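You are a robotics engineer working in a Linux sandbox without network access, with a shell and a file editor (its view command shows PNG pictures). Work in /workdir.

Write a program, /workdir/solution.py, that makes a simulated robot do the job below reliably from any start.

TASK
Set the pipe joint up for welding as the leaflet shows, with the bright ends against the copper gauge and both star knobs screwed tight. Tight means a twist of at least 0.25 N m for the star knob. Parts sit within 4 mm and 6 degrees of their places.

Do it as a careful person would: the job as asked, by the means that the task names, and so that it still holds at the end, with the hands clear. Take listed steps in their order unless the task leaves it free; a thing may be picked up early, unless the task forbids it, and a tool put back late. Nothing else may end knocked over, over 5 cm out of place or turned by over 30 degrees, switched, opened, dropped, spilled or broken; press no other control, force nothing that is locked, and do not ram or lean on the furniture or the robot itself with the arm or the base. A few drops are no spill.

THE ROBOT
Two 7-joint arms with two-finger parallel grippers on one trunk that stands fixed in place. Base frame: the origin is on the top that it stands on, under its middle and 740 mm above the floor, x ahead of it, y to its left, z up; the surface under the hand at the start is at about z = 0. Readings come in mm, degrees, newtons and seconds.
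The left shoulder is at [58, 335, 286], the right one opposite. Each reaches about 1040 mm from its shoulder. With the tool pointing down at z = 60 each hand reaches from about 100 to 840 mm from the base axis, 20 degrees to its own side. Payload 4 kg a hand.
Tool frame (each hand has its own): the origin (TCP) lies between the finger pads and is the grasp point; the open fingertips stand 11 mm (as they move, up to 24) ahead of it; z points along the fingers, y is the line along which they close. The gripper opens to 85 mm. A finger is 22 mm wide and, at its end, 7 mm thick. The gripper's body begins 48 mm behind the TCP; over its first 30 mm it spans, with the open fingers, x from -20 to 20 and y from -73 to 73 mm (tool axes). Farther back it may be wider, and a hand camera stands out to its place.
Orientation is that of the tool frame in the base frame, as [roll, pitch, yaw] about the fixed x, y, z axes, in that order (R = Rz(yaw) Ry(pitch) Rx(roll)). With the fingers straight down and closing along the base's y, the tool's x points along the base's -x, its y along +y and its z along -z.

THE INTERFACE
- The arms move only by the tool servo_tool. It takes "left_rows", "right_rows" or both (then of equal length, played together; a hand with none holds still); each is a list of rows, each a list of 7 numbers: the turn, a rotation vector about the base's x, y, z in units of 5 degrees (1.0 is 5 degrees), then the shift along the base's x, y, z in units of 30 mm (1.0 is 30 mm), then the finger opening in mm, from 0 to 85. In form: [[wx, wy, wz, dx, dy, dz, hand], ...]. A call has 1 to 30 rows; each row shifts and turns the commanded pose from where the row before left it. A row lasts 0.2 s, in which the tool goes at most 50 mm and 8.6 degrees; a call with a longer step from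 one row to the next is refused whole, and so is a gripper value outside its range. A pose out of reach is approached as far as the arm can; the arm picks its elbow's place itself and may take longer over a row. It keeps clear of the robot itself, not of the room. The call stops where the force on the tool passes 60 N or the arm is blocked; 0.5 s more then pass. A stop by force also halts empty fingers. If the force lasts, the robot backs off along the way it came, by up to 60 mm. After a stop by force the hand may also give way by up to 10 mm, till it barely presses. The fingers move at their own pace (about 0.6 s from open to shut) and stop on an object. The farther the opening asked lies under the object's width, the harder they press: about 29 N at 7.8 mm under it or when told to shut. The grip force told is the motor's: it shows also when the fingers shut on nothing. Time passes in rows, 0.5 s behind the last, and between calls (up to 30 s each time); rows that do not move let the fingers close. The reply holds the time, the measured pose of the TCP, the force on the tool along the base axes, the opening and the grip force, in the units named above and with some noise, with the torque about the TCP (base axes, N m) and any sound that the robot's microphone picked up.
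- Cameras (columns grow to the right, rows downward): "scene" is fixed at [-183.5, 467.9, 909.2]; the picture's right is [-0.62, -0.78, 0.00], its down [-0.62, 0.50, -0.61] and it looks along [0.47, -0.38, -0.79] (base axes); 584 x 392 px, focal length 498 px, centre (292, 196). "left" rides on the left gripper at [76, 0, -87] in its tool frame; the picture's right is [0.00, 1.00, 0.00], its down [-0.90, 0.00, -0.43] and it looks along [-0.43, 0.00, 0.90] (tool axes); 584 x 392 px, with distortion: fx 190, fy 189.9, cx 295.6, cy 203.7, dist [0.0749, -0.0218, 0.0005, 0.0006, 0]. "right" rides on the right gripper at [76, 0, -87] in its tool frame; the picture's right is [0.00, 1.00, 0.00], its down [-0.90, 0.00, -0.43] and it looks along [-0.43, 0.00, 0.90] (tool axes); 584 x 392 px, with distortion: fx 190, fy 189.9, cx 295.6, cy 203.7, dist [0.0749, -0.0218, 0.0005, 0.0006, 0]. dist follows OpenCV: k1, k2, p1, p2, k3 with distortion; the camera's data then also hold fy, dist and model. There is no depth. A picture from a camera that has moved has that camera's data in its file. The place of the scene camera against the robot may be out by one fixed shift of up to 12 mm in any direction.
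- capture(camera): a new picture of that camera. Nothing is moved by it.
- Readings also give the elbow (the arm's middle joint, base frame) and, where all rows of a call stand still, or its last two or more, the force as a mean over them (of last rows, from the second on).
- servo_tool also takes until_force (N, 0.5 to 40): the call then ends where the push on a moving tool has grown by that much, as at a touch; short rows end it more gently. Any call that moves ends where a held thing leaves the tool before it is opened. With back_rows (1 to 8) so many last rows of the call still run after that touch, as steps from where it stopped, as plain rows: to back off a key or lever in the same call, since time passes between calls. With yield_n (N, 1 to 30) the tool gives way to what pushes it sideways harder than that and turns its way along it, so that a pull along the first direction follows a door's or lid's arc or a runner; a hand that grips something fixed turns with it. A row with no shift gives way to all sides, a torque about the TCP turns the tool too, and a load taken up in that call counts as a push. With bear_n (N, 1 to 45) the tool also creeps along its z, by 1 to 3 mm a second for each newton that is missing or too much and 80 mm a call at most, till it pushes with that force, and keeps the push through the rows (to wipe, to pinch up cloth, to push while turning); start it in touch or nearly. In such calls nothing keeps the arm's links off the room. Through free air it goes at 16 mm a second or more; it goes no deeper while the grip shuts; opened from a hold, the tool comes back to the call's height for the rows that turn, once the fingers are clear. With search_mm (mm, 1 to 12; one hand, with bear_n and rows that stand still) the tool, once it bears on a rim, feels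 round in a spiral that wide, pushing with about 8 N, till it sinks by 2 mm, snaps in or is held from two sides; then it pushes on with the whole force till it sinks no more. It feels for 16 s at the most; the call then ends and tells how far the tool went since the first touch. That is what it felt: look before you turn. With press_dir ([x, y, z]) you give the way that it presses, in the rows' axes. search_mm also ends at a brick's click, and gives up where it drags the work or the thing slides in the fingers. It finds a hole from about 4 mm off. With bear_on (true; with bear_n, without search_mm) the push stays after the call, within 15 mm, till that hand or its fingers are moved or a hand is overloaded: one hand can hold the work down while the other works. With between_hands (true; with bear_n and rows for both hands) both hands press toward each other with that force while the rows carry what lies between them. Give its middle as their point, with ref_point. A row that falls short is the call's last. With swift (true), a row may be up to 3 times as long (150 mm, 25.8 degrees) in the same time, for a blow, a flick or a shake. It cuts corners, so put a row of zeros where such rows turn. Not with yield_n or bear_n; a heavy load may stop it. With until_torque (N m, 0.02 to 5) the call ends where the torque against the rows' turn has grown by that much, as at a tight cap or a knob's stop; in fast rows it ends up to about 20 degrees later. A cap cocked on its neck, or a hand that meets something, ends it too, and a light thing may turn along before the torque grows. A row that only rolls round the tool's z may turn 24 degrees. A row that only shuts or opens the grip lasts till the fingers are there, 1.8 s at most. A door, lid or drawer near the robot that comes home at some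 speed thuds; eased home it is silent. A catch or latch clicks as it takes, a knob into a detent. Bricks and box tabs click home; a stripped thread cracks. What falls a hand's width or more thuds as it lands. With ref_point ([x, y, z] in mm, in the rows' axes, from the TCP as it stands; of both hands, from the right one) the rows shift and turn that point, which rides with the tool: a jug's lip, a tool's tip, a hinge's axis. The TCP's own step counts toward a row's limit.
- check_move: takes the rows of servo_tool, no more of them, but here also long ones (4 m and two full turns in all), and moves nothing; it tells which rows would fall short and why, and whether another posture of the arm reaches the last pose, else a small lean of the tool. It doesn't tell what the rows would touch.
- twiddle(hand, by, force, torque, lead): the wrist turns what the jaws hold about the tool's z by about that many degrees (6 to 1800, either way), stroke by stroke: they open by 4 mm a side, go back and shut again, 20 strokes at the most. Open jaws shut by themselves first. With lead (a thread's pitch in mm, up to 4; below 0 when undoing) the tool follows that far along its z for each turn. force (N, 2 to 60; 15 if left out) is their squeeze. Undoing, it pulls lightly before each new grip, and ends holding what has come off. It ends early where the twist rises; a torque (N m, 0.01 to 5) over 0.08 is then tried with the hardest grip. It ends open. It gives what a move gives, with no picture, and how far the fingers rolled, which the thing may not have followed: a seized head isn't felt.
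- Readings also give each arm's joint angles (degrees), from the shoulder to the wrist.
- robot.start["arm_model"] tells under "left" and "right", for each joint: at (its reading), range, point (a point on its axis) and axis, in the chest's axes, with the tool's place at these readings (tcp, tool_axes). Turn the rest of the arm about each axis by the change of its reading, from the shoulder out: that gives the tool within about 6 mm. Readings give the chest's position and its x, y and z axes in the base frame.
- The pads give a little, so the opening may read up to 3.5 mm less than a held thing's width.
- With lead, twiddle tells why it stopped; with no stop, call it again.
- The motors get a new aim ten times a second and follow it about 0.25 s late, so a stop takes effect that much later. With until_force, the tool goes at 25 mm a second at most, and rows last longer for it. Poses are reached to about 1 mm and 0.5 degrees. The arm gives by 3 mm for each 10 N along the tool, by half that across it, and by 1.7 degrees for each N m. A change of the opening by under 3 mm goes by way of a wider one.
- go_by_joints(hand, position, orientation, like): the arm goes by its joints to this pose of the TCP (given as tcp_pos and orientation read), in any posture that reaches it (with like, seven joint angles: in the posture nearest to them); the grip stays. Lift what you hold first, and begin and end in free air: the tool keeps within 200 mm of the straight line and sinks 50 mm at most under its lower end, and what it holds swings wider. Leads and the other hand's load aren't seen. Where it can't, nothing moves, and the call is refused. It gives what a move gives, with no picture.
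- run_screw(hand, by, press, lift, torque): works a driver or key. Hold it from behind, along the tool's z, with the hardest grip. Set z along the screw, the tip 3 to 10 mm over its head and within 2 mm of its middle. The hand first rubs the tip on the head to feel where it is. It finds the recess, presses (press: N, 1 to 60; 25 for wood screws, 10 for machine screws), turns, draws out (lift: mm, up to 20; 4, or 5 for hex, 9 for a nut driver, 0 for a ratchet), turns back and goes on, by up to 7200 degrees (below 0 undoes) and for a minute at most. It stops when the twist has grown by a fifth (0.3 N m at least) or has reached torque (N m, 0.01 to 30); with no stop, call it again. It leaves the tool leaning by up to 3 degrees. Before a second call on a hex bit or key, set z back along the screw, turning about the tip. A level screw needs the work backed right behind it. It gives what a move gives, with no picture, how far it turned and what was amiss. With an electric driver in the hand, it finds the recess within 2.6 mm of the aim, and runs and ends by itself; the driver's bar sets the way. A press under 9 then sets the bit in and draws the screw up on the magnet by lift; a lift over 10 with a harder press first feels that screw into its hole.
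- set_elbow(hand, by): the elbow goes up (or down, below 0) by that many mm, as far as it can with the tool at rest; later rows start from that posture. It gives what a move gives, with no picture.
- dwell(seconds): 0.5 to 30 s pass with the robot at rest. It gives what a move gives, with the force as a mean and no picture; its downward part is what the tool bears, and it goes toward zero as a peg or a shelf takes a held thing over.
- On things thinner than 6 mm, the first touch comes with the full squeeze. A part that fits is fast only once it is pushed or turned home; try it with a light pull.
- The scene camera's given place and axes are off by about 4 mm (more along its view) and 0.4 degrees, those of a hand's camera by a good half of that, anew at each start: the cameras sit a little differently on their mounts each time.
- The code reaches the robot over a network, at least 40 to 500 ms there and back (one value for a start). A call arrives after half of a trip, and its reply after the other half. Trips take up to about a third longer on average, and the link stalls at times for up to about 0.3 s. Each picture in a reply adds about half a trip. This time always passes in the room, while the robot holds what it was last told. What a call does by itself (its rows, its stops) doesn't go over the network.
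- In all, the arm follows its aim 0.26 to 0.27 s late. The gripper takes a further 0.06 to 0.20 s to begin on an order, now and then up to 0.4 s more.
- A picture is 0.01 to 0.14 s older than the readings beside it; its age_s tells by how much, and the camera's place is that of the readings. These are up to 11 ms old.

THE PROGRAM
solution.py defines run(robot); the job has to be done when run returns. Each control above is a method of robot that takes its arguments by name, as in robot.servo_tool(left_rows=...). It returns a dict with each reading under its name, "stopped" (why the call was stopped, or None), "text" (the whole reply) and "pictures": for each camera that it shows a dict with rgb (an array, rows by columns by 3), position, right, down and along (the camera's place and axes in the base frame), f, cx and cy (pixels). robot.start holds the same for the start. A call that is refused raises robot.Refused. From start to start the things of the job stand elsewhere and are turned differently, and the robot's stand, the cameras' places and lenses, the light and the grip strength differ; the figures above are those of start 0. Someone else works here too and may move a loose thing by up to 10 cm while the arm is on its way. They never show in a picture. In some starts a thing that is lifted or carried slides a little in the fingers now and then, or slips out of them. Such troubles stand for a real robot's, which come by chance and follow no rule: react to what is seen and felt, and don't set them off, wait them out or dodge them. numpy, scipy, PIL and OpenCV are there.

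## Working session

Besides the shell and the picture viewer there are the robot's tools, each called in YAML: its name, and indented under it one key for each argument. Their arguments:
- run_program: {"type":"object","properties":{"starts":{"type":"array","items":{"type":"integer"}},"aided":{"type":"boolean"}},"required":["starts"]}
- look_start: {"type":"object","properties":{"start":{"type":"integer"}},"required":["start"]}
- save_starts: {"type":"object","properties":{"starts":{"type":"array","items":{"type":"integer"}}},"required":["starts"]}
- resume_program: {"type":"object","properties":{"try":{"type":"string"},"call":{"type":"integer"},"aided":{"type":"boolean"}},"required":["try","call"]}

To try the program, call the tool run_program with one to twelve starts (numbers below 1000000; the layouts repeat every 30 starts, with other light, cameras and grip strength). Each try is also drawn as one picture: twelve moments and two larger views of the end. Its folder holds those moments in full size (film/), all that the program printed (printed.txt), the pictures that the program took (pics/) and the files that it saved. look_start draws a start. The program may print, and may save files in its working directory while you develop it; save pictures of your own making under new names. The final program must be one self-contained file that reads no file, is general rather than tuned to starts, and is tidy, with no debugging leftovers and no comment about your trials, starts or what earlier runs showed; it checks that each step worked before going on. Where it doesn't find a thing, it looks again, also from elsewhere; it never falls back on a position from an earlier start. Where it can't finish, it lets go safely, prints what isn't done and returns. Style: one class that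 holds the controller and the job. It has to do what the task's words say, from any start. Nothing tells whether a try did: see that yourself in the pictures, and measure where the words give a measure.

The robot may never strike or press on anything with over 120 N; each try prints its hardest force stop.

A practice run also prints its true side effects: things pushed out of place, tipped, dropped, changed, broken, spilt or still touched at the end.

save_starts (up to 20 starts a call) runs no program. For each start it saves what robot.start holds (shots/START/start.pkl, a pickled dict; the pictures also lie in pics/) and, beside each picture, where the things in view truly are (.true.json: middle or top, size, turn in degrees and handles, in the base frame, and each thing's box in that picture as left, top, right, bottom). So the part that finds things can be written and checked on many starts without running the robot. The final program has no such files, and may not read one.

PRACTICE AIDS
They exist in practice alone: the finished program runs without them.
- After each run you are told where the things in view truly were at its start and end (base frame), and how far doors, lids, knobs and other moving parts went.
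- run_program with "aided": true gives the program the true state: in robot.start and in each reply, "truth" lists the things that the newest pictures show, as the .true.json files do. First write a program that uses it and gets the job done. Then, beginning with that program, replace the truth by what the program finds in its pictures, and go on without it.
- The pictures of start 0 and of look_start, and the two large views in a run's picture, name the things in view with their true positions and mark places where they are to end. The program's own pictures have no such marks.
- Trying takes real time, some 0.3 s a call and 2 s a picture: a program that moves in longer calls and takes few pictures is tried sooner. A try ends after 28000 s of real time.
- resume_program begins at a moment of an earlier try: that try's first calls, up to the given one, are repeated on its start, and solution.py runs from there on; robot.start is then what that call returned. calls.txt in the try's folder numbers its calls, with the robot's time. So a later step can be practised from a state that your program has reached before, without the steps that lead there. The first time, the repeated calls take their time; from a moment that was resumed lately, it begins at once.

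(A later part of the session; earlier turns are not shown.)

```bash
cd /workdir && sed -n 1,420p src/e_job.py
```

```text
# ---------------------------------------------------------------- the job

OTHER = {"left": "right", "right": "left"}
SIGHTS = unit(np.array([(u, v, 1) for u in (0, -0.6, 0.6) for v in (-0.15, -0.55)]))
SURVEY = np.array([(-170, 0, 0), (-190, 300, 0), (-20, 420, 0), (130, 330, 0),
                   (110, 0, 0), (130, -330, 0), (-20, -420, 0), (-190, -300, 0)], float)
OVER_LEAFLET = box((340,), (-130, 130), (0,))
STANDOFF = 40
SURE = 0.62
MOVE_FEE = 8
PATIENCE = 24


class PipeJointJob:
    """Finds the fixture and its parts with the cameras and puts the joint together."""

    def __init__(self, robot):
        self.robot = robot
        self.readings = robot.start
        self.opening = dict.fromkeys(HANDS, 85.0)
        self.held = dict.fromkeys(HANDS)
        self.tints = {}
        self.mounts = {camera: np.eye(4) for camera in HANDS + ("scene",)}
        self.plate, self.has_bearings, self.sure = None, False, SURE
        self.loose, self.placed, self.decoys, self.tried = [], [], [], []
        self.heights = np.full(CELLS.shape[:2], UNSEEN, np.float32)
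        self.views = [self.view_of(camera, picture) for camera, picture in robot.start["pictures"].items()]
        self.fine = self.field = self.margins = self.parking = None
        self.update_map(self.views)

    # ------------------------------------------------------------ moving

    def command(self, control, **arguments):
        """Calls a control of the robot and keeps its readings; returns why it stopped, if it did."""
        self.readings = getattr(self.robot, control)(**arguments)
        return self.readings["stopped"]

    def tool(self, hand):
        return tool_pose(self.readings, hand)

    def joints(self, hand):
        return np.array(self.readings[hand + "_joint angles"], float)

    def balls(self, hand, joints=None):
        """An arm from above its shoulder on, with what it holds, as it stands or in one or many postures."""
        joints = self.joints(hand) if joints is None else joints
        centres, radii = arm_balls(hand, joints)
        load = self.held[hand]
        if load is not None:
            corners = apply(arm_frames(hand, joints)[2] @ load.hold, load.kind.bounds)
            centres, radii = np.concatenate([centres, corners], -2), np.r_[radii, np.full(8, 10)]
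        return centres[..., 3:, :], radii[3:]

    def room_for(self, hand, joints, other):
        """The least gap between an arm and the room or the balls of the other arm."""
        balls = self.balls(hand, joints)
        return np.minimum(room_around(self.field, balls), gap_between(balls, other) - 15)

    def route(self, hand, goal):
        """Postures that lead to a goal clear of everything, or None."""
        nodes, other = waypoints(hand, self.joints(hand), goal), self.balls(OTHER[hand])
        rooms = self.room_for(hand, nodes, other)

        def clear(steps, wanted):
            near_ends = rooms[:2] - 6 + wanted / 60 * np.abs(steps[:, None] - nodes[:2]).max(2)
            return self.room_for(hand, steps, other) > np.minimum(near_ends.min(1), wanted)

        for wanted in (20, 5) if rooms[1] > -10 else ():
            usable = clear(nodes, wanted)
            lengths = (cdist(nodes, nodes, w=(2, 2, 1, 1, 0.5, 0.5, 0.2)) + 30) * np.outer(usable, usable)
            for _ in range(150):
                following, path = dijkstra(lengths, indices=1, return_predecessors=True)[1], [0]
                if following[0] < 0:
                    break
                while path[-1] != 1:
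                    path.append(following[path[-1]])
                blocked = [(a, b) for a, b in zip(path, path[1:]) if not clear(np.linspace(
                    nodes[a], nodes[b], int(np.abs(nodes[b] - nodes[a]).max() / 2.5) + 2), wanted).all()]
                if not blocked:
                    return nodes[path]
                for a, b in blocked:
                    lengths[a, b] = lengths[b, a] = 0
        return None

    def follow(self, hand, path):
        """Goes through postures by the joints, in short hops; a hop that is refused is made in straight bits."""
        for a, b in zip(path, path[1:]):
            hops = np.linspace(a, b, int(np.abs(b - a)[:6].max() / 55) + 2)
            for start, joints in zip(hops, hops[1:]):
                *bits, pose = arm_frames(hand, np.linspace(start, joints, 7)[1:])[2]
                angles = Rotation.from_matrix(pose[:3, :3]).as_euler("xyz", degrees=True)
                try:
                    stopped = self.command("go_by_joints", hand=hand, position=pose[:3, 3].tolist(),
                                           orientation=angles.tolist(), like=joints.tolist())
                except self.robot.Refused as refusal:
                    self.note("refused", refusal, hand, self.joints(hand), joints)
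                    stopped = next(filter(None, (self.glide(hand, bit, until_force=10) for bit in bits + [pose])), None)
                if stopped or apart(self.tool(hand), pose)[0] > 20:
                    raise RuntimeError(f"the {hand} arm was stopped on its way: {stopped}")

    def rest(self, hand):
        """Folds an arm up, after the other one if that lies across its way."""
        for each in (hand, OTHER[hand], hand):
            done = np.abs(self.parking[each] - self.joints(each))[[1, 3, 5]].max() < 10
            path = None if done else self.route(each, self.parking[each])
            if path is not None:
                self.follow(each, path)
            if each == hand and (done or path is not None):
                return
        raise RuntimeError(f"the {hand} arm has no clear way to its rest")

    def travel(self, hand, tool):
        """Brings the tool to a pose in free air; an idle arm that is in the way folds up first."""
        if tool is None:
            raise RuntimeError(f"there is no room for the {hand} hand")
        goal, other = posture(hand, tool), OTHER[hand]
        path = self.route(hand, goal)
        crowded = gap_between(self.balls(hand, goal), self.balls(other)) < 60
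        crossed = (self.tool(other)[1, 3] - tool[1, 3]) * SIDE[hand] > 0
        if (path is None or crowded or crossed) and self.held[other] is None:
            self.rest(other)
            path = self.route(hand, goal)
        if path is None:
            raise RuntimeError(f"the {hand} arm has no clear way")
        self.follow(hand, path)

    def glide(self, hand, goal, step=30.0, **guards):
        """Moves the tool straight to a pose, by rows of that many mm; returns why it stopped, if it did."""
        now = self.tool(hand)
        way, spin = goal[:3, 3] - now[:3, 3], rotvec(goal @ inv(now))
        count = int(max(norm(way) / step, norm(spin) / 6)) + 1
        row = [*(spin / count / 5).tolist(), *(way / count / 30).tolist(), self.opening[hand]]
        for done in range(0, count, 30):
            stopped = self.command("servo_tool", **{hand + "_rows": [row] * min(30, count - done)}, **guards)
            if stopped:
                return stopped
        return None

    def align(self, hand, goal, step=30.0, **guards):
        """Glides to a pose in free air and corrects what is left."""
        for _ in range(3):
            stopped = self.glide(hand, goal, step, **guards)
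            if stopped:
                raise RuntimeError(f"the {hand} hand was stopped: {stopped}")
            distance, angle = apart(self.tool(hand), goal)
            if distance < 0.5 and angle < 0.35:
                return
        if distance > 3 or angle > 2:
            raise RuntimeError(f"the {hand} hand fell short of its aim")

    def set_fingers(self, hand, opening):
        self.opening[hand] = float(min(opening, 85))
        self.command("servo_tool", **{hand + "_rows": [[0, 0, 0, 0, 0, 0, self.opening[hand]]] * 2})

    def press(self, hand, force, direction=DOWN, **extras):
        rows = [[0, 0, 0, 0, 0, 0, self.opening[hand]]] * 4
        self.command("servo_tool", **{hand + "_rows": rows}, bear_n=force, press_dir=unit(direction).tolist(), **extras)

    def clear_above(self, hand, tool, least=0):
        """The lowest pose over this one at which the arm and its load are free to travel, or None."""
        tools = np.array([shift(z=height) @ tool for height in range(least, 260, 15)])
        joints = posture(hand, tools)
        reached = np.logical_and.accumulate(np.isfinite(joints[:, 0]))
        free = room_around(self.field, self.balls(hand, joints[reached])) > 10
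        return tools[free.argmax()] if free.any() else None

    def rise(self, hand):
        """Lifts the hand, and what it holds, straight up into free air."""
        if room_around(self.field, self.balls(hand)) > 5:
            return
        tool = self.tool(hand)
        above = self.clear_above(hand, tool)
        stopped = self.glide(hand, shift(z=80) @ tool if above is None else above, 20)
        if stopped:
            raise RuntimeError(f"the {hand} hand was stopped as it rose: {stopped}")

    def let_go(self, hand, opening):
        """Opens the fingers a little, draws them back along their line and rises."""
        self.set_fingers(hand, opening)
        self.held[hand] = None
        self.glide(hand, self.tool(hand) @ shift(z=-STANDOFF), 12)
        self.rise(hand)

    # ------------------------------------------------------------ looking

    def view_of(self, camera, picture):
        """A picture with its camera's pose, its colours and the pixels that the robot leaves free."""
        rgb = np.ascontiguousarray(picture["rgb"], np.uint8)
        table = table_pixels(rgb)
        if len(table) > self.tints.get(camera, (200, None))[0]:
            colour = np.median(table, axis=0)
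            self.tints[camera] = len(table), TABLE_TINT * colour[1] / colour
        lens = np.array([[picture["f"], 0, picture["cx"]], [0, picture.get("fy", picture["f"]), picture["cy"]], [0, 0, 1]])
        view = SimpleNamespace(camera=camera, rgb=rgb, screens=(), lens=lens, dist=np.array(picture.get("dist", np.zeros(5)), float),
                               nominal=camera_pose(picture), pose=camera_pose(picture) @ self.mounts[camera],
                               colours=colour_maps(rgb.astype(np.float32), self.tints.get(camera, (0, np.ones(3)))[1]))
        view.free = np.where(silhouette(view, robot_solids(self.readings, camera), 2), 0, 255).astype(np.uint8)
        plate = silhouette(view, [] if self.plate is None else [apply(self.plate, PLATE)], 2)
        view.colours["iron"] = np.where(plate, view.colours["grey"].clip(max=127), view.colours["grey"])
        return view

    def look(self, camera):
        return self.view_of(camera, self.robot.capture(camera=camera)["pictures"][camera])

    def viewpoints(self, point, distance, slant, hands, earlier):
        """Tool poses from which a camera sees a point, the best first: (hand, pose, joints, eye)."""
        yaw, lean, sight, farther = (grid.ravel() for grid in np.meshgrid(
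            range(0, 360, 30), range(-60, 46, 15), range(len(SIGHTS)), (1, 1.25, 1.6)))
        tools = pointing_down(yaw, lean)
        cameras = tools @ CAMERA_IN_TOOL
        rays = np.einsum("nij,nj->ni", cameras[:, :3, :3], SIGHTS[sight])
        eyes = point - distance * farther[:, None] * rays
        tools[:, :3, 3] = eyes - cameras[:, :3, 3]
        costs = ((angle_of(-rays[:, 2]) - slant) / 15) ** 2 + 3 * (1 - SIGHTS[sight, 2]) + (lean / 60) ** 2 + 5 * (farther - 1)
        for view in earlier:
            costs += 4 * np.exp(-(norm(rays - unit(point - view.pose[:3, 3]), axis=1) / 0.6) ** 2)
            costs += (cameras[:, :3, 0] @ view.pose[:3, 0]).clip(0) ** 2
        options = []
        for hand in hands:
            joints = posture(hand, tools)
            way = np.abs(joints - self.joints(hand))
            totals = costs + strain(joints) + way.max(1) / 120 + way[:, 0] / 60
            options += [(totals[i], hand, tools[i], joints[i], eyes[i]) for i in np.flatnonzero(totals < 20)]
        return [option[1:] for option in sorted(options, key=FIRST)]

    def inspect(self, point, distance, slant, hands=HANDS, earlier=()):
        """Pictures a point from about that distance and slant, unlike the earlier views; None if it cannot."""
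        others = {hand: self.balls(OTHER[hand], None if self.held[OTHER[hand]] else self.parking[OTHER[hand]]) for hand in hands}
        tries = 0
        for hand, tool, joints, eye in self.viewpoints(point, distance, slant, hands, earlier):
            line = np.linspace(eye, point + 100 * unit(eye - point), 12), np.zeros(12)
            hidden = (height_under(self.fine, line[0]) > np.maximum(line[0][:, 2], UNSEEN)).any()
            if hidden or gap_between(line, others[hand]) < 5 or self.room_for(hand, joints, others[hand]) < 15:
                continue
            try:
                self.travel(hand, tool)
                if self.held[OTHER[hand]] is None and gap_between(line, self.balls(OTHER[hand])) < 50:
                    self.rest(OTHER[hand])
                return self.look(hand)
            except (RuntimeError, self.robot.Refused) as trouble:
                tries += 1
                self.note(trouble)
                if tries > 3:
                    break
        return None

    def note(self, *what):
        pass

    def update_map(self, views=(), without=None):
        """Takes new views into the map and puts the fixture and the parts on it; the fingers may come near one part."""
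        parts = self.loose + self.placed
        for view in views:
            carve(self.heights, view, self.plate, parts)
        fixed = STANDS + [apply(self.plate, solid) for solid in [PLATE] + FITTINGS if self.plate is not None]
        self.fine = relief(self.heights, fixed + solids_of(part for part in parts if part is not without))
        self.field = distance_field(self.fine if without is None else relief(self.heights, fixed + solids_of(parts)))
        self.margins = list(itertools.accumulate((2, 3, 5), lambda fine, by: cv2.dilate(fine, disc(by)), initial=self.fine))[1:]
        folded = FOLDED + np.outer(range(-60, 41, 20), np.eye(7)[0])
        self.parking = {hand: folded[np.argmax(room_around(self.field, self.balls(hand, folded)).clip(max=30)
                                               - np.abs(folded[:, 0] + 20) / 10)] for hand in HANDS}

    def survey(self, spots, distance):
        """Pictures these spots from above."""
        for spot in spots:
            view = self.inspect(np.r_[spot[:2], 0], distance, 10)
            if view is not None:
                self.views.append(view)
                self.update_map([view])

    def find_plate(self):
        for spots in ([], [(330, 0)], [(330, -300)], [(330, 300)], [(550, -150), (550, 150)]):
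            self.survey(spots, 420)
            rough = guess_plate(self.views)
            if rough is None:
                continue
            self.survey([rough[:3, 3]], 380)
            self.plate = guess_plate(self.views[-1:])
            if self.plate is not None:
                self.update_map(self.views[-1:])
                return
        raise RuntimeError("the fixture plate was not found")

    def calibrate(self):
        """Measures the plate's pose, and how the cameras sit on the hands, by the plate's holes."""
        sightings = []
        for hand in HANDS:
            views = []
            for x, y in ((0, 0), (-20, 40), (-20, -40), (20, 0), (0, 0)):
                view = self.inspect(apply(self.plate, (x, y, 0)), 230, 20, [hand], views)
                if view is not None:
                    views.append(view)
                    sightings.append((view, *measure_holes(view, self.plate)))
                if sum(len(holes) >= 8 for each, holes, _ in sightings if each.camera == hand) == 3:
                    break
            self.views += views
        if sum(len(holes) >= 8 for _, holes, _ in sightings) < 2:
            raise RuntimeError("the plate's holes could not be measured")
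        rough, spread = self.plate, np.r_[20, 20, 0.15, 0.03, 0.03, 5, np.tile([3, 3, 3, 0.3, 0.3, 0.3], 2)]

        def misfit(values):
            self.plate = rough @ nudge(values[:6])
            self.mounts.update(left=nudge(values[6:12]), right=nudge(values[12:]))
            for view in self.views:
                view.pose = view.nominal @ self.mounts[view.camera]
            gaps = [(project(view, apply(self.plate, holes)) - pixels).ravel() for view, holes, pixels in sightings]
            return np.r_[np.concatenate(gaps) / 0.5, values / spread]

        solved = least_squares(misfit, np.zeros(18), loss="soft_l1", x_scale=spread)
        gaps = misfit(solved.x)
        self.note("calibrated", [len(h) for _, h, _ in sightings], solved.x, round(np.sqrt(np.mean(gaps[:-18] ** 2)) * 0.5, 2), self.plate[:3, 3], heading(self.plate[:2, 0]))

    def screens(self, point, but):
        """The solids near a point that can hide a part."""
        others = [part for part in self.loose + self.placed
                  if all(part is not other for other in but) and norm(middle_of(part.kind, part.pose) - point) < 160]
        near_plate = norm(self.plate[:3, 3] - point) < 260
        return solids_of(others) + [apply(self.plate, solid) for solid in [PLATE] + FITTINGS if near_plate]

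    def missing(self, kind, parts):
        return len(kind.places) - sum(part.kind is kind for part in parts)

    def take_stock(self, kinds, views, newest):
        """Searches pictures for those parts that are not accounted for; returns whether all are now."""
        lowest = cv2.erode(self.fine, np.ones((81, 81)))

        def could_lie_at(spot):
            return height_under(lowest, spot) <= PLATE_TOP + 1 and height_under(self.fine, spot) <= UNSEEN and (
                np.abs(apply(inv(self.plate), spot)[:2]) < (450, 700)).all()

        for kind in kinds:
            if not self.missing(kind, self.loose + self.placed):
                continue
            for part in search(kind, views, newest, could_lie_at, thorough=self.has_bearings):
                decoys = [decoy for decoy in self.decoys if decoy.kind is kind and part.score < 0.8]
                if part.score > self.sure and self.missing(kind, self.loose + self.placed) and not any(
                        overlap(part, other) for other in self.loose + self.placed + decoys):
                    self.loose.insert(0, part)
                    self.note("found", kind.name, middle_of(kind, part.pose), round(part.score, 2))
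        return not any(self.missing(kind, self.loose + self.placed) for kind in kinds)

    def hunt(self, kinds, views):
        """Adds pictures of the bench from ever new sides until all parts of these kinds are found; returns if they are."""
        newest = len(views)
        for spot in apply(self.plate, np.vstack([SURVEY, SURVEY])):
            if newest and self.take_stock(kinds, views, newest):
                return True
            view = self.inspect(spot, 330, 30, HANDS, nearest_views(views, spot, 3))
            newest = int(view is not None)
            views += [view] * newest
        return False

    def sighting(self, part, views):
        """A loose part as the views show it, or None; less proof will do where it was seen before, or grey on grey."""
        kind, spot = part.kind, middle_of(part.kind, part.pose)
        views = screened(views, self.screens(spot, [other for other in self.loose if other.kind is kind]))
        others = [other for other in self.loose + self.placed if other is not part]
        for thorough in (False, True):
            hints = [part.pose]
            if thorough and kind is PIPE and norm(spot - self.plate[:3, 3]) < 300:
                hints += pipes_over(self.plate, views, solids_of(other for other in others if other.kind is kind))
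            found = search(kind, views, 2, lambda at: norm(at - spot) < 200, thorough, hints)
            self.note("locate", kind.name, thorough, spot, [(middle_of(kind, each.pose), round(each.score, 2)) for each in found[:3]])
            for each in sorted(found, key=lambda each: misplaced(kind, each.pose, part.pose)):
                known = part.score > 0 and misplaced(kind, each.pose, part.pose)[0] < 15
                faint = kind.colour == "grey" and apart(each.pose, self.plate)[0] < 160
                least = min(self.sure, SURE - 0.12 * (thorough and (known or faint)))
                if each.score > least and not any(overlap(each, other) for other in others):
                    return each
        return None

    def locate(self, part):
        """Measures a loose part from close by, and from new sides; from farther off while it is not where expected."""
        fresh = 0
        for _ in range(6):
            spot = middle_of(part.kind, part.pose)
            view = self.inspect(spot, 200 if part.score else 280, 30, HANDS, part.views[-4:])
            if view is None:
                part.score = 0
                break
            part.views, fresh = part.views[-4:] + [view], fresh + 1
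            if fresh < 2:
                continue
            seen = self.sighting(part, part.views[-min(fresh, 3):])
            expected, part.score = part.score, seen.score if seen else 0
            if seen:
                part.pose, fresh = seen.pose, 1
                if expected and norm(middle_of(part.kind, part.pose) - spot) < 40:
                    self.refresh_map(part, part.views[-2:])
                    return
        if not part.score:
            self.loose = [other for other in self.loose if other is not part]
            self.decoys.append(part)
        raise RuntimeError(f"the {part.kind.name} is not where it was expected")

    def refresh_map(self, part, views):
        """Maps the ground round a part anew, in case something has been put there."""
        near = np.nonzero(norm(CELLS - middle_of(part.kind, part.pose)[:2], axis=2) < 90)
        ground = np.c_[CELLS[near], self.heights[near]]
        seen = tuple(index[np.all([visible(view, ground) for view in views], axis=0)] for index in near)
        self.heights[seen] = np.maximum(self.heights[seen], 45)
        self.update_map(views, without=part)

    # ------------------------------------------------------------ planning

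    def crowding(self, hand, tool, width, opening):
        """A cost for how near the hand comes to things at a pose and on its way there; endless if it would touch."""
        points = np.vstack([apply(tool @ shift(z=-back), hand_points(width, opening)) for back in (0, STANDOFF / 2, STANDOFF)])
        free = sum(over(margin, points) for margin in self.margins)
        if not free or np.isnan(posture(hand, np.array([tool, shift(z=110) @ tool]))).any():
            return np.inf
        centres, radii = (values[3:] for values in arm_balls(hand, posture(hand, tool)))
        if (room_around(self.field, (centres[:-7], radii[:-7])) < 5
                or gap_between((centres, radii), arm_balls(OTHER[hand], self.parking[OTHER[hand]])) < 10
                or self.clear_above(hand, tool @ shift(z=-STANDOFF)) is None):
            return np.inf
        tried = sum(4 for other, pose in self.tried if other == hand and np.less(apart(pose, tool), (8, 20)).all())
        return (3, 0.7, 0)[free - 1] + tried
```

```bash
cd /workdir && sed -n 420,860p src/e_job.py
```

```text
        return (3, 0.7, 0)[free - 1] + tried

    def best_stance(self, hand, tools, width, spares, extras=0):
        """The cheapest of these tool poses in which the hand fits: (cost, pose, opening); the cost is endless if none is."""
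        costs, best = awkwardness(hand, tools) + extras, (np.inf, None, None)
        for index, (rank, spare) in itertools.product(np.argsort(costs), enumerate(spares)):
            cost, opening = costs[index] + rank ** 2, min(width + spare, 85)
            if cost < best[0]:
                best = min(best, (cost + self.crowding(hand, tools[index], width, opening), tools[index], opening), key=FIRST)
        return best

    def rough_costs(self, kind, pose, fine):
        """The least that each grasp (all holds of one hand, then of the other) can cost on a part at a pose."""
        tools = pose @ kind.twins[:, None] @ kind.holds.tools
        twins, holds = np.nonzero(tools[..., 2, 2] < 0.05)
        costs = np.full((2, *tools.shape[:2]), np.inf)
        costs[:, twins, holds] = [awkwardness(hand, tools[twins, holds]) for hand in HANDS]
        twins, holds = np.nonzero(np.isfinite(costs).any(0))
        costs[:, twins, holds] += np.where(over(fine, apply(tools[twins, holds], kind.holds.corners[holds])), 0, np.inf)
        return costs.min(1).ravel()

    def first_move(self, part, rests, limit):
        """The first of the cheapest moves that take a part to an open place, by way of these rests if need be."""
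        kind, holds, places = part.kind, part.kind.holds, self.open_places(part.kind)
        poses, ends = [part.pose] + places + rests, [False] + [True] * len(places) + [False] * len(rests)
        grasps = list(itertools.product(HANDS, range(len(holds.costs))))
        fees = [MOVE_FEE + holds.costs[hold] + norm(part.pose[:2, 3] - SHOULDER[hand][:2]) / 250 for hand, hold in grasps]
        costs, stances = np.array([self.rough_costs(kind, pose, self.margins[0]) for pose in poses]), {}
        while True:
            total, chain = cheapest_chain(costs, np.array(fees), ends)
            unchecked = [step for step in chain if step not in stances]
            if total > limit:
                return None
            if not unchecked:
                break
            pose, grasp = step = min(unchecked)
            hand, hold = grasps[grasp]
            stances[step] = self.best_stance(hand, poses[pose] @ kind.twins @ holds.tools[hold], holds.widths[hold],
                                             (7,) if ends[pose] else (18, 9, 5))
            costs[step] = stances[step][0]
        (hand, hold), (_, pick, opening), put = grasps[chain[0][1]], stances[chain[0]], stances[chain[1]][1]
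        in_tool = inv(holds.tools[hold])
        self.note("plan", kind.name, hand, len(chain) // 2, np.array([total] + [costs[step] for step in chain]), holds.widths[hold], opening, pick[:3, 2], put[:3, 2], len(stances))
        return SimpleNamespace(kind=kind, hand=hand, hold=in_tool, width=holds.widths[hold], depth=holds.depths[hold],
                               opening=opening, pick=pick, source=pick @ in_tool, goal=put @ in_tool,
                               final=len(chain) == 2, tries=0)

    def plan(self, part):
        """A handy move straight to a part's place, or else the best one by way of the table; None if there is none."""
        return self.first_move(part, [], MOVE_FEE + 13) or self.first_move(part, self.rests(part.kind, part.kind.rests), 90)

    def open_places(self, kind):
        """The poses in which a part of this kind is still wanted on the plate."""
        return [self.plate @ place for place in kind.places if not any(
            part.kind is kind and misplaced(kind, part.pose, self.plate @ place)[0] < 20 for part in self.placed)]

    def rests(self, kind, ups):
        """Poses in which a part can lie, with these directions up, on free patches of the table."""
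        room = CELL * ndimage.distance_transform_edt(self.fine[::CELL, ::CELL] == 0)
        reach = np.array([norm(CELLS - SHOULDER[hand][:2], axis=2) for hand in HANDS])
        merit = np.minimum(room, 90) - 0.3 * (np.abs(reach - 460) - 100).clip(0).min(0) - reach.max(0) / 20
        free, poses = (room > norm(kind.corners - kind.middle, axis=1).max() + 10) & (CELLS[..., 0] > 100), []
        for _ in range(5):
            if free.any():
                spot = CELLS[free][merit[free].argmax()]
                free &= norm(CELLS - spot, axis=2) > 150
                poses += [shift(*spot) @ turn(z=yaw) @ lying(kind, up) for up in ups for yaw in range(0, 360, 30)]
        return poses

    def aim(self, hand, goals):
        """The handiest tool pose that puts the held part, as it now sits in the fingers, at one of the goals, or None."""
        load, now = self.held[hand], self.tool(hand)
        tools = (np.reshape(goals, (-1, 1, 4, 4)) @ load.kind.twins @ inv(load.hold)).reshape(-1, 4, 4)
        turns = angle_of(((tools[:, :3, :3] * now[:3, :3]).sum((1, 2)) - 1) / 2)
        tool = self.best_stance(hand, shift(z=3) @ tools, load.width, (4,),
                                turns / 15 + norm(tools[:, :2, 3] - now[:2, 3], axis=1) / 30)[1]
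        return None if tool is None else shift(z=-3) @ tool

    # ------------------------------------------------------------ handling

    def still_holds(self, hand):
        return abs(self.readings[hand + "_opening"] - self.held[hand].width + 0.5) < min(4.5, 0.5 * self.held[hand].width)

    def check_hold(self, hand):
        if not self.still_holds(hand):
            raise RuntimeError(f"the {self.held[hand].kind.name} is not in the {hand} hand as it was")

    def approach(self, hand, part, tool, opening):
        """Brings the hand to just short of a pose at a part, and takes a last look at that."""
        standoff = tool @ shift(z=-STANDOFF)
        self.tried.append((hand, tool))
        self.travel(hand, self.clear_above(hand, standoff))
        self.set_fingers(hand, opening)
        self.align(hand, standoff, until_force=8)
        views = screened([self.look(hand)], self.screens(middle_of(part.kind, part.pose), [part]))
        seen = fit(part.kind, part.pose, views, (3, 3, 0.2, 0.2, 0.2, 2), reaches=(6, 4, 2, 2))
        score = agreement(part.kind, seen, views * 2)
        self.note("last look", np.array(misplaced(part.kind, seen, part.pose)), round(score, 2))
        if part.doubts < 3 and (score < self.sure - 0.25 or misplaced(part.kind, seen, part.pose)[0] > 3.5):
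            part.doubts += 1
            raise RuntimeError(f"the {part.kind.name} is no longer where it was")

    def pick_up(self, part, move):
        """Takes a part and lifts it; where the grip would be shallow, the fingertips go on until they touch."""
        hand = move.hand
        self.approach(hand, part, move.pick, move.opening)
        stopped = self.glide(hand, move.pick, 5, until_force=4)
        if not stopped and apart(self.tool(hand), move.pick)[0] > 1.5:
            stopped = self.glide(hand, move.pick, 2, until_force=4)
        if apart(self.tool(hand), move.pick)[0] > 6:
            self.let_go(hand, move.opening)
            raise RuntimeError(f"the fingers did not get round the {part.kind.name}: {stopped}")
        if stopped:
            self.glide(hand, self.tool(hand) @ shift(z=-1.5))
        if move.depth < 2:
            self.glide(hand, move.pick @ shift(z=3.5 - move.depth), 0.7, until_force=2)
        error = (inv(self.tool(hand)) @ move.pick)[:3, 3]
        self.set_fingers(hand, 0)
        move.hold = shift(error[0], 0, error[2]) @ move.hold
        self.held[hand] = move
        self.note("gripped", self.readings[hand + "_opening"], self.readings[hand + "_gripper_force"], error, self.readings[hand + "_ft_force"])
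        if not self.still_holds(hand):
            self.let_go(hand, move.opening)
            raise RuntimeError(f"the grip on the {part.kind.name} failed")
        stopped = self.glide(hand, shift(z=24) @ self.tool(hand), 5, until_force=25)
        if stopped and self.still_holds(hand):
            self.let_go(hand, move.opening)
            raise RuntimeError(f"the {part.kind.name} did not come up: {stopped}")
        self.loose = [other for other in self.loose if other is not part]
        self.update_map()
        self.rise(hand)

    def ways_out(self, part):
        """The level shifts that are open to a part, first those after which it can be gripped and has most room."""
        points, ways = apply(part.pose, part.kind.filling), []
        along = heading(np.linalg.eigh(np.cov(points[:, :2].T))[1][:, 1])
        headings = np.r_[along + np.arange(0, 360, 22.5), heading(self.plate[:2, 0]) + np.arange(0, 360, 90)]
        clutter = cv2.blur((self.fine - points[:, 2].min()).clip(0, 60), (121, 121))
        for direction, far in itertools.product(about(2, headings)[:, :3, 0], (30, 50, 75, 110, 150)):
            track = points + np.linspace(0, far, 11)[:, None, None] * direction
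            blocked = (height_under(self.fine, track) > track[..., 2] + 4).mean(1)
            cost = 100 * (blocked.max() - blocked[0]) + height_under(clutter, track[-1]).mean() / 2 + far / 50
            if blocked.max() < blocked[0] + 0.2:
                grips = self.rough_costs(part.kind, shift(*far * direction) @ part.pose, self.margins[1])
                ways.append((cost + min(grips.min(), 10), far * direction))
        return [way for _, way in sorted(ways, key=FIRST)]

    def stroke(self, part, way, flat):
        """The hand, and the pose of its shut fingers, from which it can shift a part that way; None if none can."""
        frame = shift(*middle_of(part.kind, part.pose)) @ turn(z=heading(way))
        corners = apply(inv(frame) @ part.pose, part.kind.corners)
        (back, _, low), (_, _, top) = corners.min(0), corners.max(0)
        tips = box((0, -0.5 * back), (0,), (top + 6,)) if flat else box((back - 15,), (0, -6, 6), np.arange(low + 3, top - 4, 4))
        fingers = pointing_down(*box(range(0, 360, 90), (0, -10, 10, -25, 25, -45, 45), (0,)).T[:2]) @ shift(z=-fingertip(0))
        options = []
        for hand, tip in itertools.product(HANDS, tips):
            starts = frame @ shift(*tip) @ fingers
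            options += [(cost + norm(tip[1:]) / 6, hand, start) for cost, start in zip(awkwardness(hand, starts), starts) if cost < 15]
        for _, hand, start in sorted(options, key=FIRST):
            track = [shift(*share * way) @ start for share in np.linspace(0, 1, int(norm(way) / 15) + 1)]
            if over(self.margins[0], apply(np.array(track), hand_points(0, 0)[::5])).all() and all(
                    self.crowding(hand, tool, 0, 0) < 7 for tool in track):
                return hand, start, way
        return None

    def push_clear(self, part):
        """Pushes a part that no hand can take to where one can, or at least to freer ground; a flat one is dragged."""
        flat = np.ptp(apply(part.pose, part.kind.corners)[:, 2]) < 15
        strokes = list(itertools.islice(filter(None, (self.stroke(part, way, flat) for way in self.ways_out(part))), 12))
        if not strokes:
            self.loose.sort(key=lambda other: other is part)
            raise RuntimeError(f"no hand can take the {part.kind.name}")
        hand, start, way = next((each for each in strokes if self.plan(part_at(part.kind, shift(*each[2]) @ part.pose))), strokes[0])
        self.note("push", part.kind.name, hand, start[:3, 3], start[:3, 2], way, len(strokes))
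        self.approach(hand, part, start, 0)
        self.align(hand, start, 5, until_force=4)
        if flat:
            self.press(hand, 12)
        guards = {"bear_n": 12, "press_dir": DOWN.tolist()} if flat else {}
        self.glide(hand, shift(*way + 8 * unit(way) * (not flat)) @ self.tool(hand), 3, until_force=20, **guards)
        self.note("pushed", (self.tool(hand) - start)[:3, 3], self.readings[hand + "_ft_force"], self.readings["stopped"])
        part.pose = shift(*way) @ part.pose
        self.update_map()
        self.let_go(hand, 0)

    def measure_hold(self, hand):
        """Measures with both hands' cameras how a part sits in the fingers; from more sides if it seems to have slid."""
        load, sides = self.held[hand], []
        kind, tool = load.kind, self.tool(hand)
        last, own = tool @ load.hold, SimpleNamespace(pose=tool @ CAMERA_IN_TOOL)
        for _ in range(3):
            side = self.inspect(middle_of(kind, last) - (0, 0, 15), 220, 62, [OTHER[hand]], [own] + sides)
            sides += [side] * (side is not None)
            views = screened(sides[-2:] + [self.look(hand)], self.screens(last[:3, 3], []))
            self.check_hold(hand)
            score, pose = fit_in_fingers(kind, [last, tool @ load.hold], tool @ shift(z=fingertip(load.width) - 8), views)
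            steady, last = np.less(misplaced(kind, pose, last), (5, 7)).all(), pose
            self.note("in hand", len(views), round(score, 2), middle_of(kind, inv(tool) @ pose) - middle_of(kind, load.hold), rotvec(inv(tool) @ pose @ inv(load.hold)))
            if score > 0.5 and steady:
                break
        if score < 0.38:
            raise RuntimeError(f"the {kind.name} cannot be made out in the fingers")
        load.hold = inv(tool) @ pose

    def carry(self, hand):
        """Brings the held part over its goal."""
        load = self.held[hand]
        self.travel(hand, self.clear_above(hand, load.goal @ inv(load.hold), load.kind.entry + 5))
        self.check_hold(hand)

    def insert(self, hand, home):
        """Lowers the held part from over its place until the tool is at home, feeling for the holes if need be."""
        kind = self.held[hand].kind
        self.align(hand, shift(z=max((self.tool(hand) - home)[2, 3], kind.entry + 10)) @ home)
        self.align(hand, shift(z=kind.entry + 4) @ home, 10, until_force=6)
        self.sink(hand, home[2, 3] - 3, 4)
        for force, extras in (8, {}), (8, {}), (10, {"search_mm": 4}):
            self.press(hand, force, **extras)
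            self.note("pressed", extras, self.tool(hand)[:3, 3] - home[:3, 3], self.readings[hand + "_ft_force"])
            if (self.tool(hand) - home)[2, 3] < 3.5:
                return
        raise RuntimeError(f"the {kind.name} does not go into its place")

    def lay_pipe(self, hand, home):
        """Lowers the held pipe between gauge and pin, giving way to both; the second one closes the joint up."""
        inward = self.held[hand].goal[:3, 2]
        beside = shift(*-10 * inward) @ home
        self.align(hand, shift(z=max((self.tool(hand) - home)[2, 3], PIPE.entry + 10)) @ beside)
        self.align(hand, shift(z=PIPE.entry + 4) @ beside, 10, until_force=6)
        self.align(hand, shift(z=PIPE.entry + 2) @ home, 3)
        for force in (3, 3, 3, 4, 6, 8, 10):
            self.sink(hand, home[2, 3] - 4, force)
            if (self.tool(hand) - home)[2, 3] < 3.5:
                break
            push = np.dot(self.readings[hand + "_ft_force"], inward)
            self.glide(hand, shift(*np.clip(0.3 * push, -1, 1) * inward) @ self.tool(hand))
        else:
            raise RuntimeError("the pipe does not go into its vee block")
        closes = self.missing(PIPE, self.placed) == 1
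        if closes:
            self.press(hand, 3, inward)
            self.note("closed", (self.tool(hand) - home)[:3, 3] @ inward, self.readings[hand + "_ft_force"])
        self.press(hand, 6, DOWN + closes * inward / 2)
        self.note("pressed", self.tool(hand)[:3, 3] - home[:3, 3], (self.tool(hand) - home)[:3, 3] @ inward, self.readings[hand + "_ft_force"])

    def sink(self, hand, height, force):
        """Lowers the tool toward a height until the held part touches."""
        self.check_hold(hand)
        self.glide(hand, shift(z=height - self.tool(hand)[2, 3]) @ self.tool(hand), 2, until_force=force)
        self.note("touch", round(self.tool(hand)[2, 3] - height, 1), self.readings[hand + "_ft_force"])
        self.check_hold(hand)

    def put_in_place(self, hand):
        """Sets the held part in its place and checks that it sits there."""
        load = self.held[hand]
        self.carry(hand)
        self.measure_hold(hand)
        home = self.aim(hand, self.open_places(load.kind))
        load.final = home is not None
        if load.final:
            load.goal = home @ load.hold
        if not load.final or apart(home, self.tool(hand))[1] > 25 or norm((home - self.tool(hand))[:2, 3]) > 40:
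            raise RuntimeError(f"the {load.kind.name} has slid in the fingers")
        (self.lay_pipe if load.kind is PIPE else self.insert)(hand, home)
        part = part_at(load.kind, load.goal, 1)
        self.placed.append(part)
        self.update_map()
        self.let_go(hand, load.width + 7)
        self.confirm(part)

    def sits_right(self, part, views):
        """Whether the views show a part at its place, rather than high above it or the wrong way round."""
        kind = part.kind
        clear = screened(views, self.screens(middle_of(kind, part.pose), [part]))
        starts = [shift(z=height) @ part.pose for height in (0, 8, 16)] + [part.pose @ turn(x=180)] * (kind is PIPE)
        fits = [fit(kind, start, clear, (2, 2, 2, 2, 2, 2), reaches=(6, 4, 2, 2)) for start in starts]
        scores = [agreement(kind, pose, clear) + 0.05 * (pose is fits[0]) for pose in fits]
        distance, angle = misplaced(kind, fits[np.argmax(scores)], part.pose)
        self.note("verify", kind.name, np.round(100 * np.array(scores)), middle_of(kind, fits[np.argmax(scores)]) - middle_of(kind, part.pose), round(angle, 1))
        return max(scores) > self.sure - 0.12 and distance < 4 and angle < 5

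    def confirm(self, part):
        """Checks a placed part, from further sides if need be; one that sits wrong counts as loose again."""
        views = [self.look(camera) for camera in HANDS]
        for _ in range(4):
            if self.sits_right(part, views[-2:]):
                return
            view = self.inspect(middle_of(part.kind, part.pose), 190, 45, HANDS, views[-2:])
            views += [view] * (view is not None)
        self.placed = [other for other in self.placed if other is not part]
        self.loose.insert(0, part)
        raise RuntimeError(f"the {part.kind.name} does not sit in its place")

    def set_aside(self, hand):
        """Puts the held part down on the table as planned; else wherever it can lie, or where it came from."""
        load = self.held[hand]
        if load.tries > 1:
            as_held = (self.tool(hand) @ load.hold)[2, :3]
            choices = self.rests(load.kind, load.kind.rests), [load.source], self.rests(load.kind, [as_held])
            tool = next((tool for goals in choices if (tool := self.aim(hand, goals)) is not None), None)
            if tool is None:
                raise RuntimeError(f"there is no spot for the {load.kind.name}")
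            load.goal = tool @ load.hold
        self.carry(hand)
        if self.attempt(self.measure_hold, hand) and (tool := self.aim(hand, [load.goal])) is not None:
            self.align(hand, shift(z=max((self.tool(hand) - tool)[2, 3], 20)) @ tool, until_force=8)
        self.check_hold(hand)
        self.lower(hand)

    def lower(self, hand):
        """Lowers the held part until it touches, and lets go."""
        load = self.held[hand]
        self.glide(hand, shift(z=-self.tool(hand)[2, 3]) @ self.tool(hand), 3, until_force=3)
        self.press(hand, 4)
        self.loose.insert(0, part_at(load.kind, self.tool(hand) @ load.hold, 1))
        self.update_map()
        self.let_go(hand, load.width + 7)

    def put_down(self, hand):
        """Puts the held part in its place, else aside, else down where it is; a lost one is expected under the hand."""
        load = self.held[hand]
        load.tries += 1
        if not self.still_holds(hand):
            self.set_fingers(hand, 0)
            load.width, load.final = round(self.readings[hand + "_opening"]), False
        if load.width < 2:
            self.held[hand] = None
            spot = middle_of(load.kind, self.tool(hand) @ load.hold)
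            spot[2] = np.median(height_under(self.fine, spot + circle(25, 0)).clip(max=60))
            self.loose.insert(0, part_at(load.kind, shift(*spot) @ lying(load.kind, load.kind.ups[0])))
        elif load.final and load.tries <= 5:
            self.put_in_place(hand)
        elif load.tries <= 8:
            self.set_aside(hand)
        else:
            self.lower(hand)

    def fetch(self, kind):
        """Picks up a part of a kind, or pushes one to where it can be picked up; one that is missing is sought first."""
        if self.missing(kind, self.loose + self.placed) and not self.hunt([kind], []):
            self.sure, self.decoys = max(self.sure - 0.06, 0.44), []
        part = next((part for part in self.loose if part.kind is kind), None)
        if part is None:
            raise RuntimeError(f"no {kind.name} was found")
        self.locate(part)
        if any(np.less(misplaced(kind, part.pose, place), (2, 3)).all() for place in self.open_places(kind)):
            self.loose = [other for other in self.loose if other is not part]
            self.placed.append(part)
            self.update_map()
        elif (move := self.plan(part)) is None:
            self.push_clear(part)
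        else:
            self.pick_up(part, move)

    def tighten(self, knob):
        """Screws a knob that sits on its stud down until it is tight; one that jams high up is undone again."""
        width = KNOB.holds.widths[0]
        self.update_map(without=knob)
        tools = knob.pose @ shift(z=7) @ pointing_down(np.arange(0, 360, 15)) @ shift(z=-fingertip(width))
        options = [(*self.best_stance(hand, tools, width, (14,), np.abs(np.nan_to_num(posture(hand, tools)[:, 6])) / 40
                                      + norm((self.tool(hand) - knob.pose)[:3, 3]) / 200), hand) for hand in HANDS]
        _, tool, opening, hand = min(options, key=FIRST)
        if tool is None:
            raise RuntimeError("no hand can turn the star knob")
        self.tried.append((hand, tool))
        self.travel(hand, self.clear_above(hand, tool))
        self.set_fingers(hand, opening)
        self.align(hand, tool, 8, until_force=5)
        stopped, travel = None, 360 * THREAD_TRAVEL / THREAD_PITCH
        while not stopped and knob.turned < 2 * travel:
            stopped = self.command("twiddle", hand=hand, by=720, force=15, torque=KNOB_TORQUE, lead=THREAD_PITCH)
            knob.turned += 720 * (not stopped)
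            self.note("twiddle", self.tool(hand)[:3, 3] - tool[:3, 3], self.joints(hand)[6], self.readings[hand + "_opening"], self.readings["text"].split("]]")[-1].replace("\n", "; "))
        knob.tight = "torque" in (stopped or "") and knob.turned > 0.6 * travel
        if "torque" in (stopped or "") and not knob.tight:
            self.command("twiddle", hand=hand, by=-knob.turned - 720, force=30, lead=-THREAD_PITCH)
            self.press(hand, 5)
        self.update_map()
        self.let_go(hand, opening)
        if not knob.tight:
            knob.turned *= bool(stopped) and "torque" not in stopped
            self.confirm(knob)
            raise RuntimeError(f"the star knob is not tight: {stopped}")

    # ------------------------------------------------------------ the whole job

    def take_bearings(self):
        """Measures the plate, finds the parts and maps the bench."""
        self.find_plate()
        self.survey(apply(self.plate, SURVEY), 380)
        self.survey(apply(self.plate, OVER_LEAFLET), 420)
        self.calibrate()
        self.views = [view for view in self.views if view.camera != "scene"]
        self.hunt(LEAFLET_ORDER, self.views)
        self.heights[:] = UNSEEN
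        self.update_map(self.views)
        self.views, self.has_bearings = [], True

    def open_steps(self):
        """What is still to do, in the order of the leaflet: (words, action, arguments)."""
        steps = [("find the plate and the parts", self.take_bearings)] * (not self.has_bearings)
        steps += [(f"put the {load.kind.name} down", self.put_down, hand) for hand, load in self.held.items() if load]
        steps += [("tighten a star knob", self.tighten, part) for part in self.placed if part.kind is KNOB and not part.tight]
        return steps + [(f"place a {kind.name}", self.fetch, kind)
                        for kind in LEAFLET_ORDER for _ in range(self.missing(kind, self.placed))]

    def attempt(self, action, *arguments):
        """Does an action; returns whether it went through."""
        try:
            action(*arguments)
            return True
        except Exception as setback:
            print("setback:", setback)
            self.note("TROUBLE", setback)
            return False

    def run(self):
        """Works through the open steps for as long as they lead on, then frees the hands and folds the arms up."""
        most, patience = 0, PATIENCE
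        while self.open_steps() and patience:
            if not self.attempt(*self.open_steps()[0][1:]):
                for hand in HANDS:
                    self.attempt(self.rise, hand)
            done = len(self.placed) + sum(part.tight for part in self.placed)
            if done > most:
                most, patience, self.sure = done, PATIENCE, SURE
            patience -= 1
        for hand in HANDS:
            for _ in range(10):
                if self.held[hand] is not None:
                    self.attempt(self.put_down, hand)
            self.attempt(self.rest, hand)
        for step in self.open_steps():
            print("not done:", step[0])


def run(robot):
    PipeJointJob(robot).run()
```

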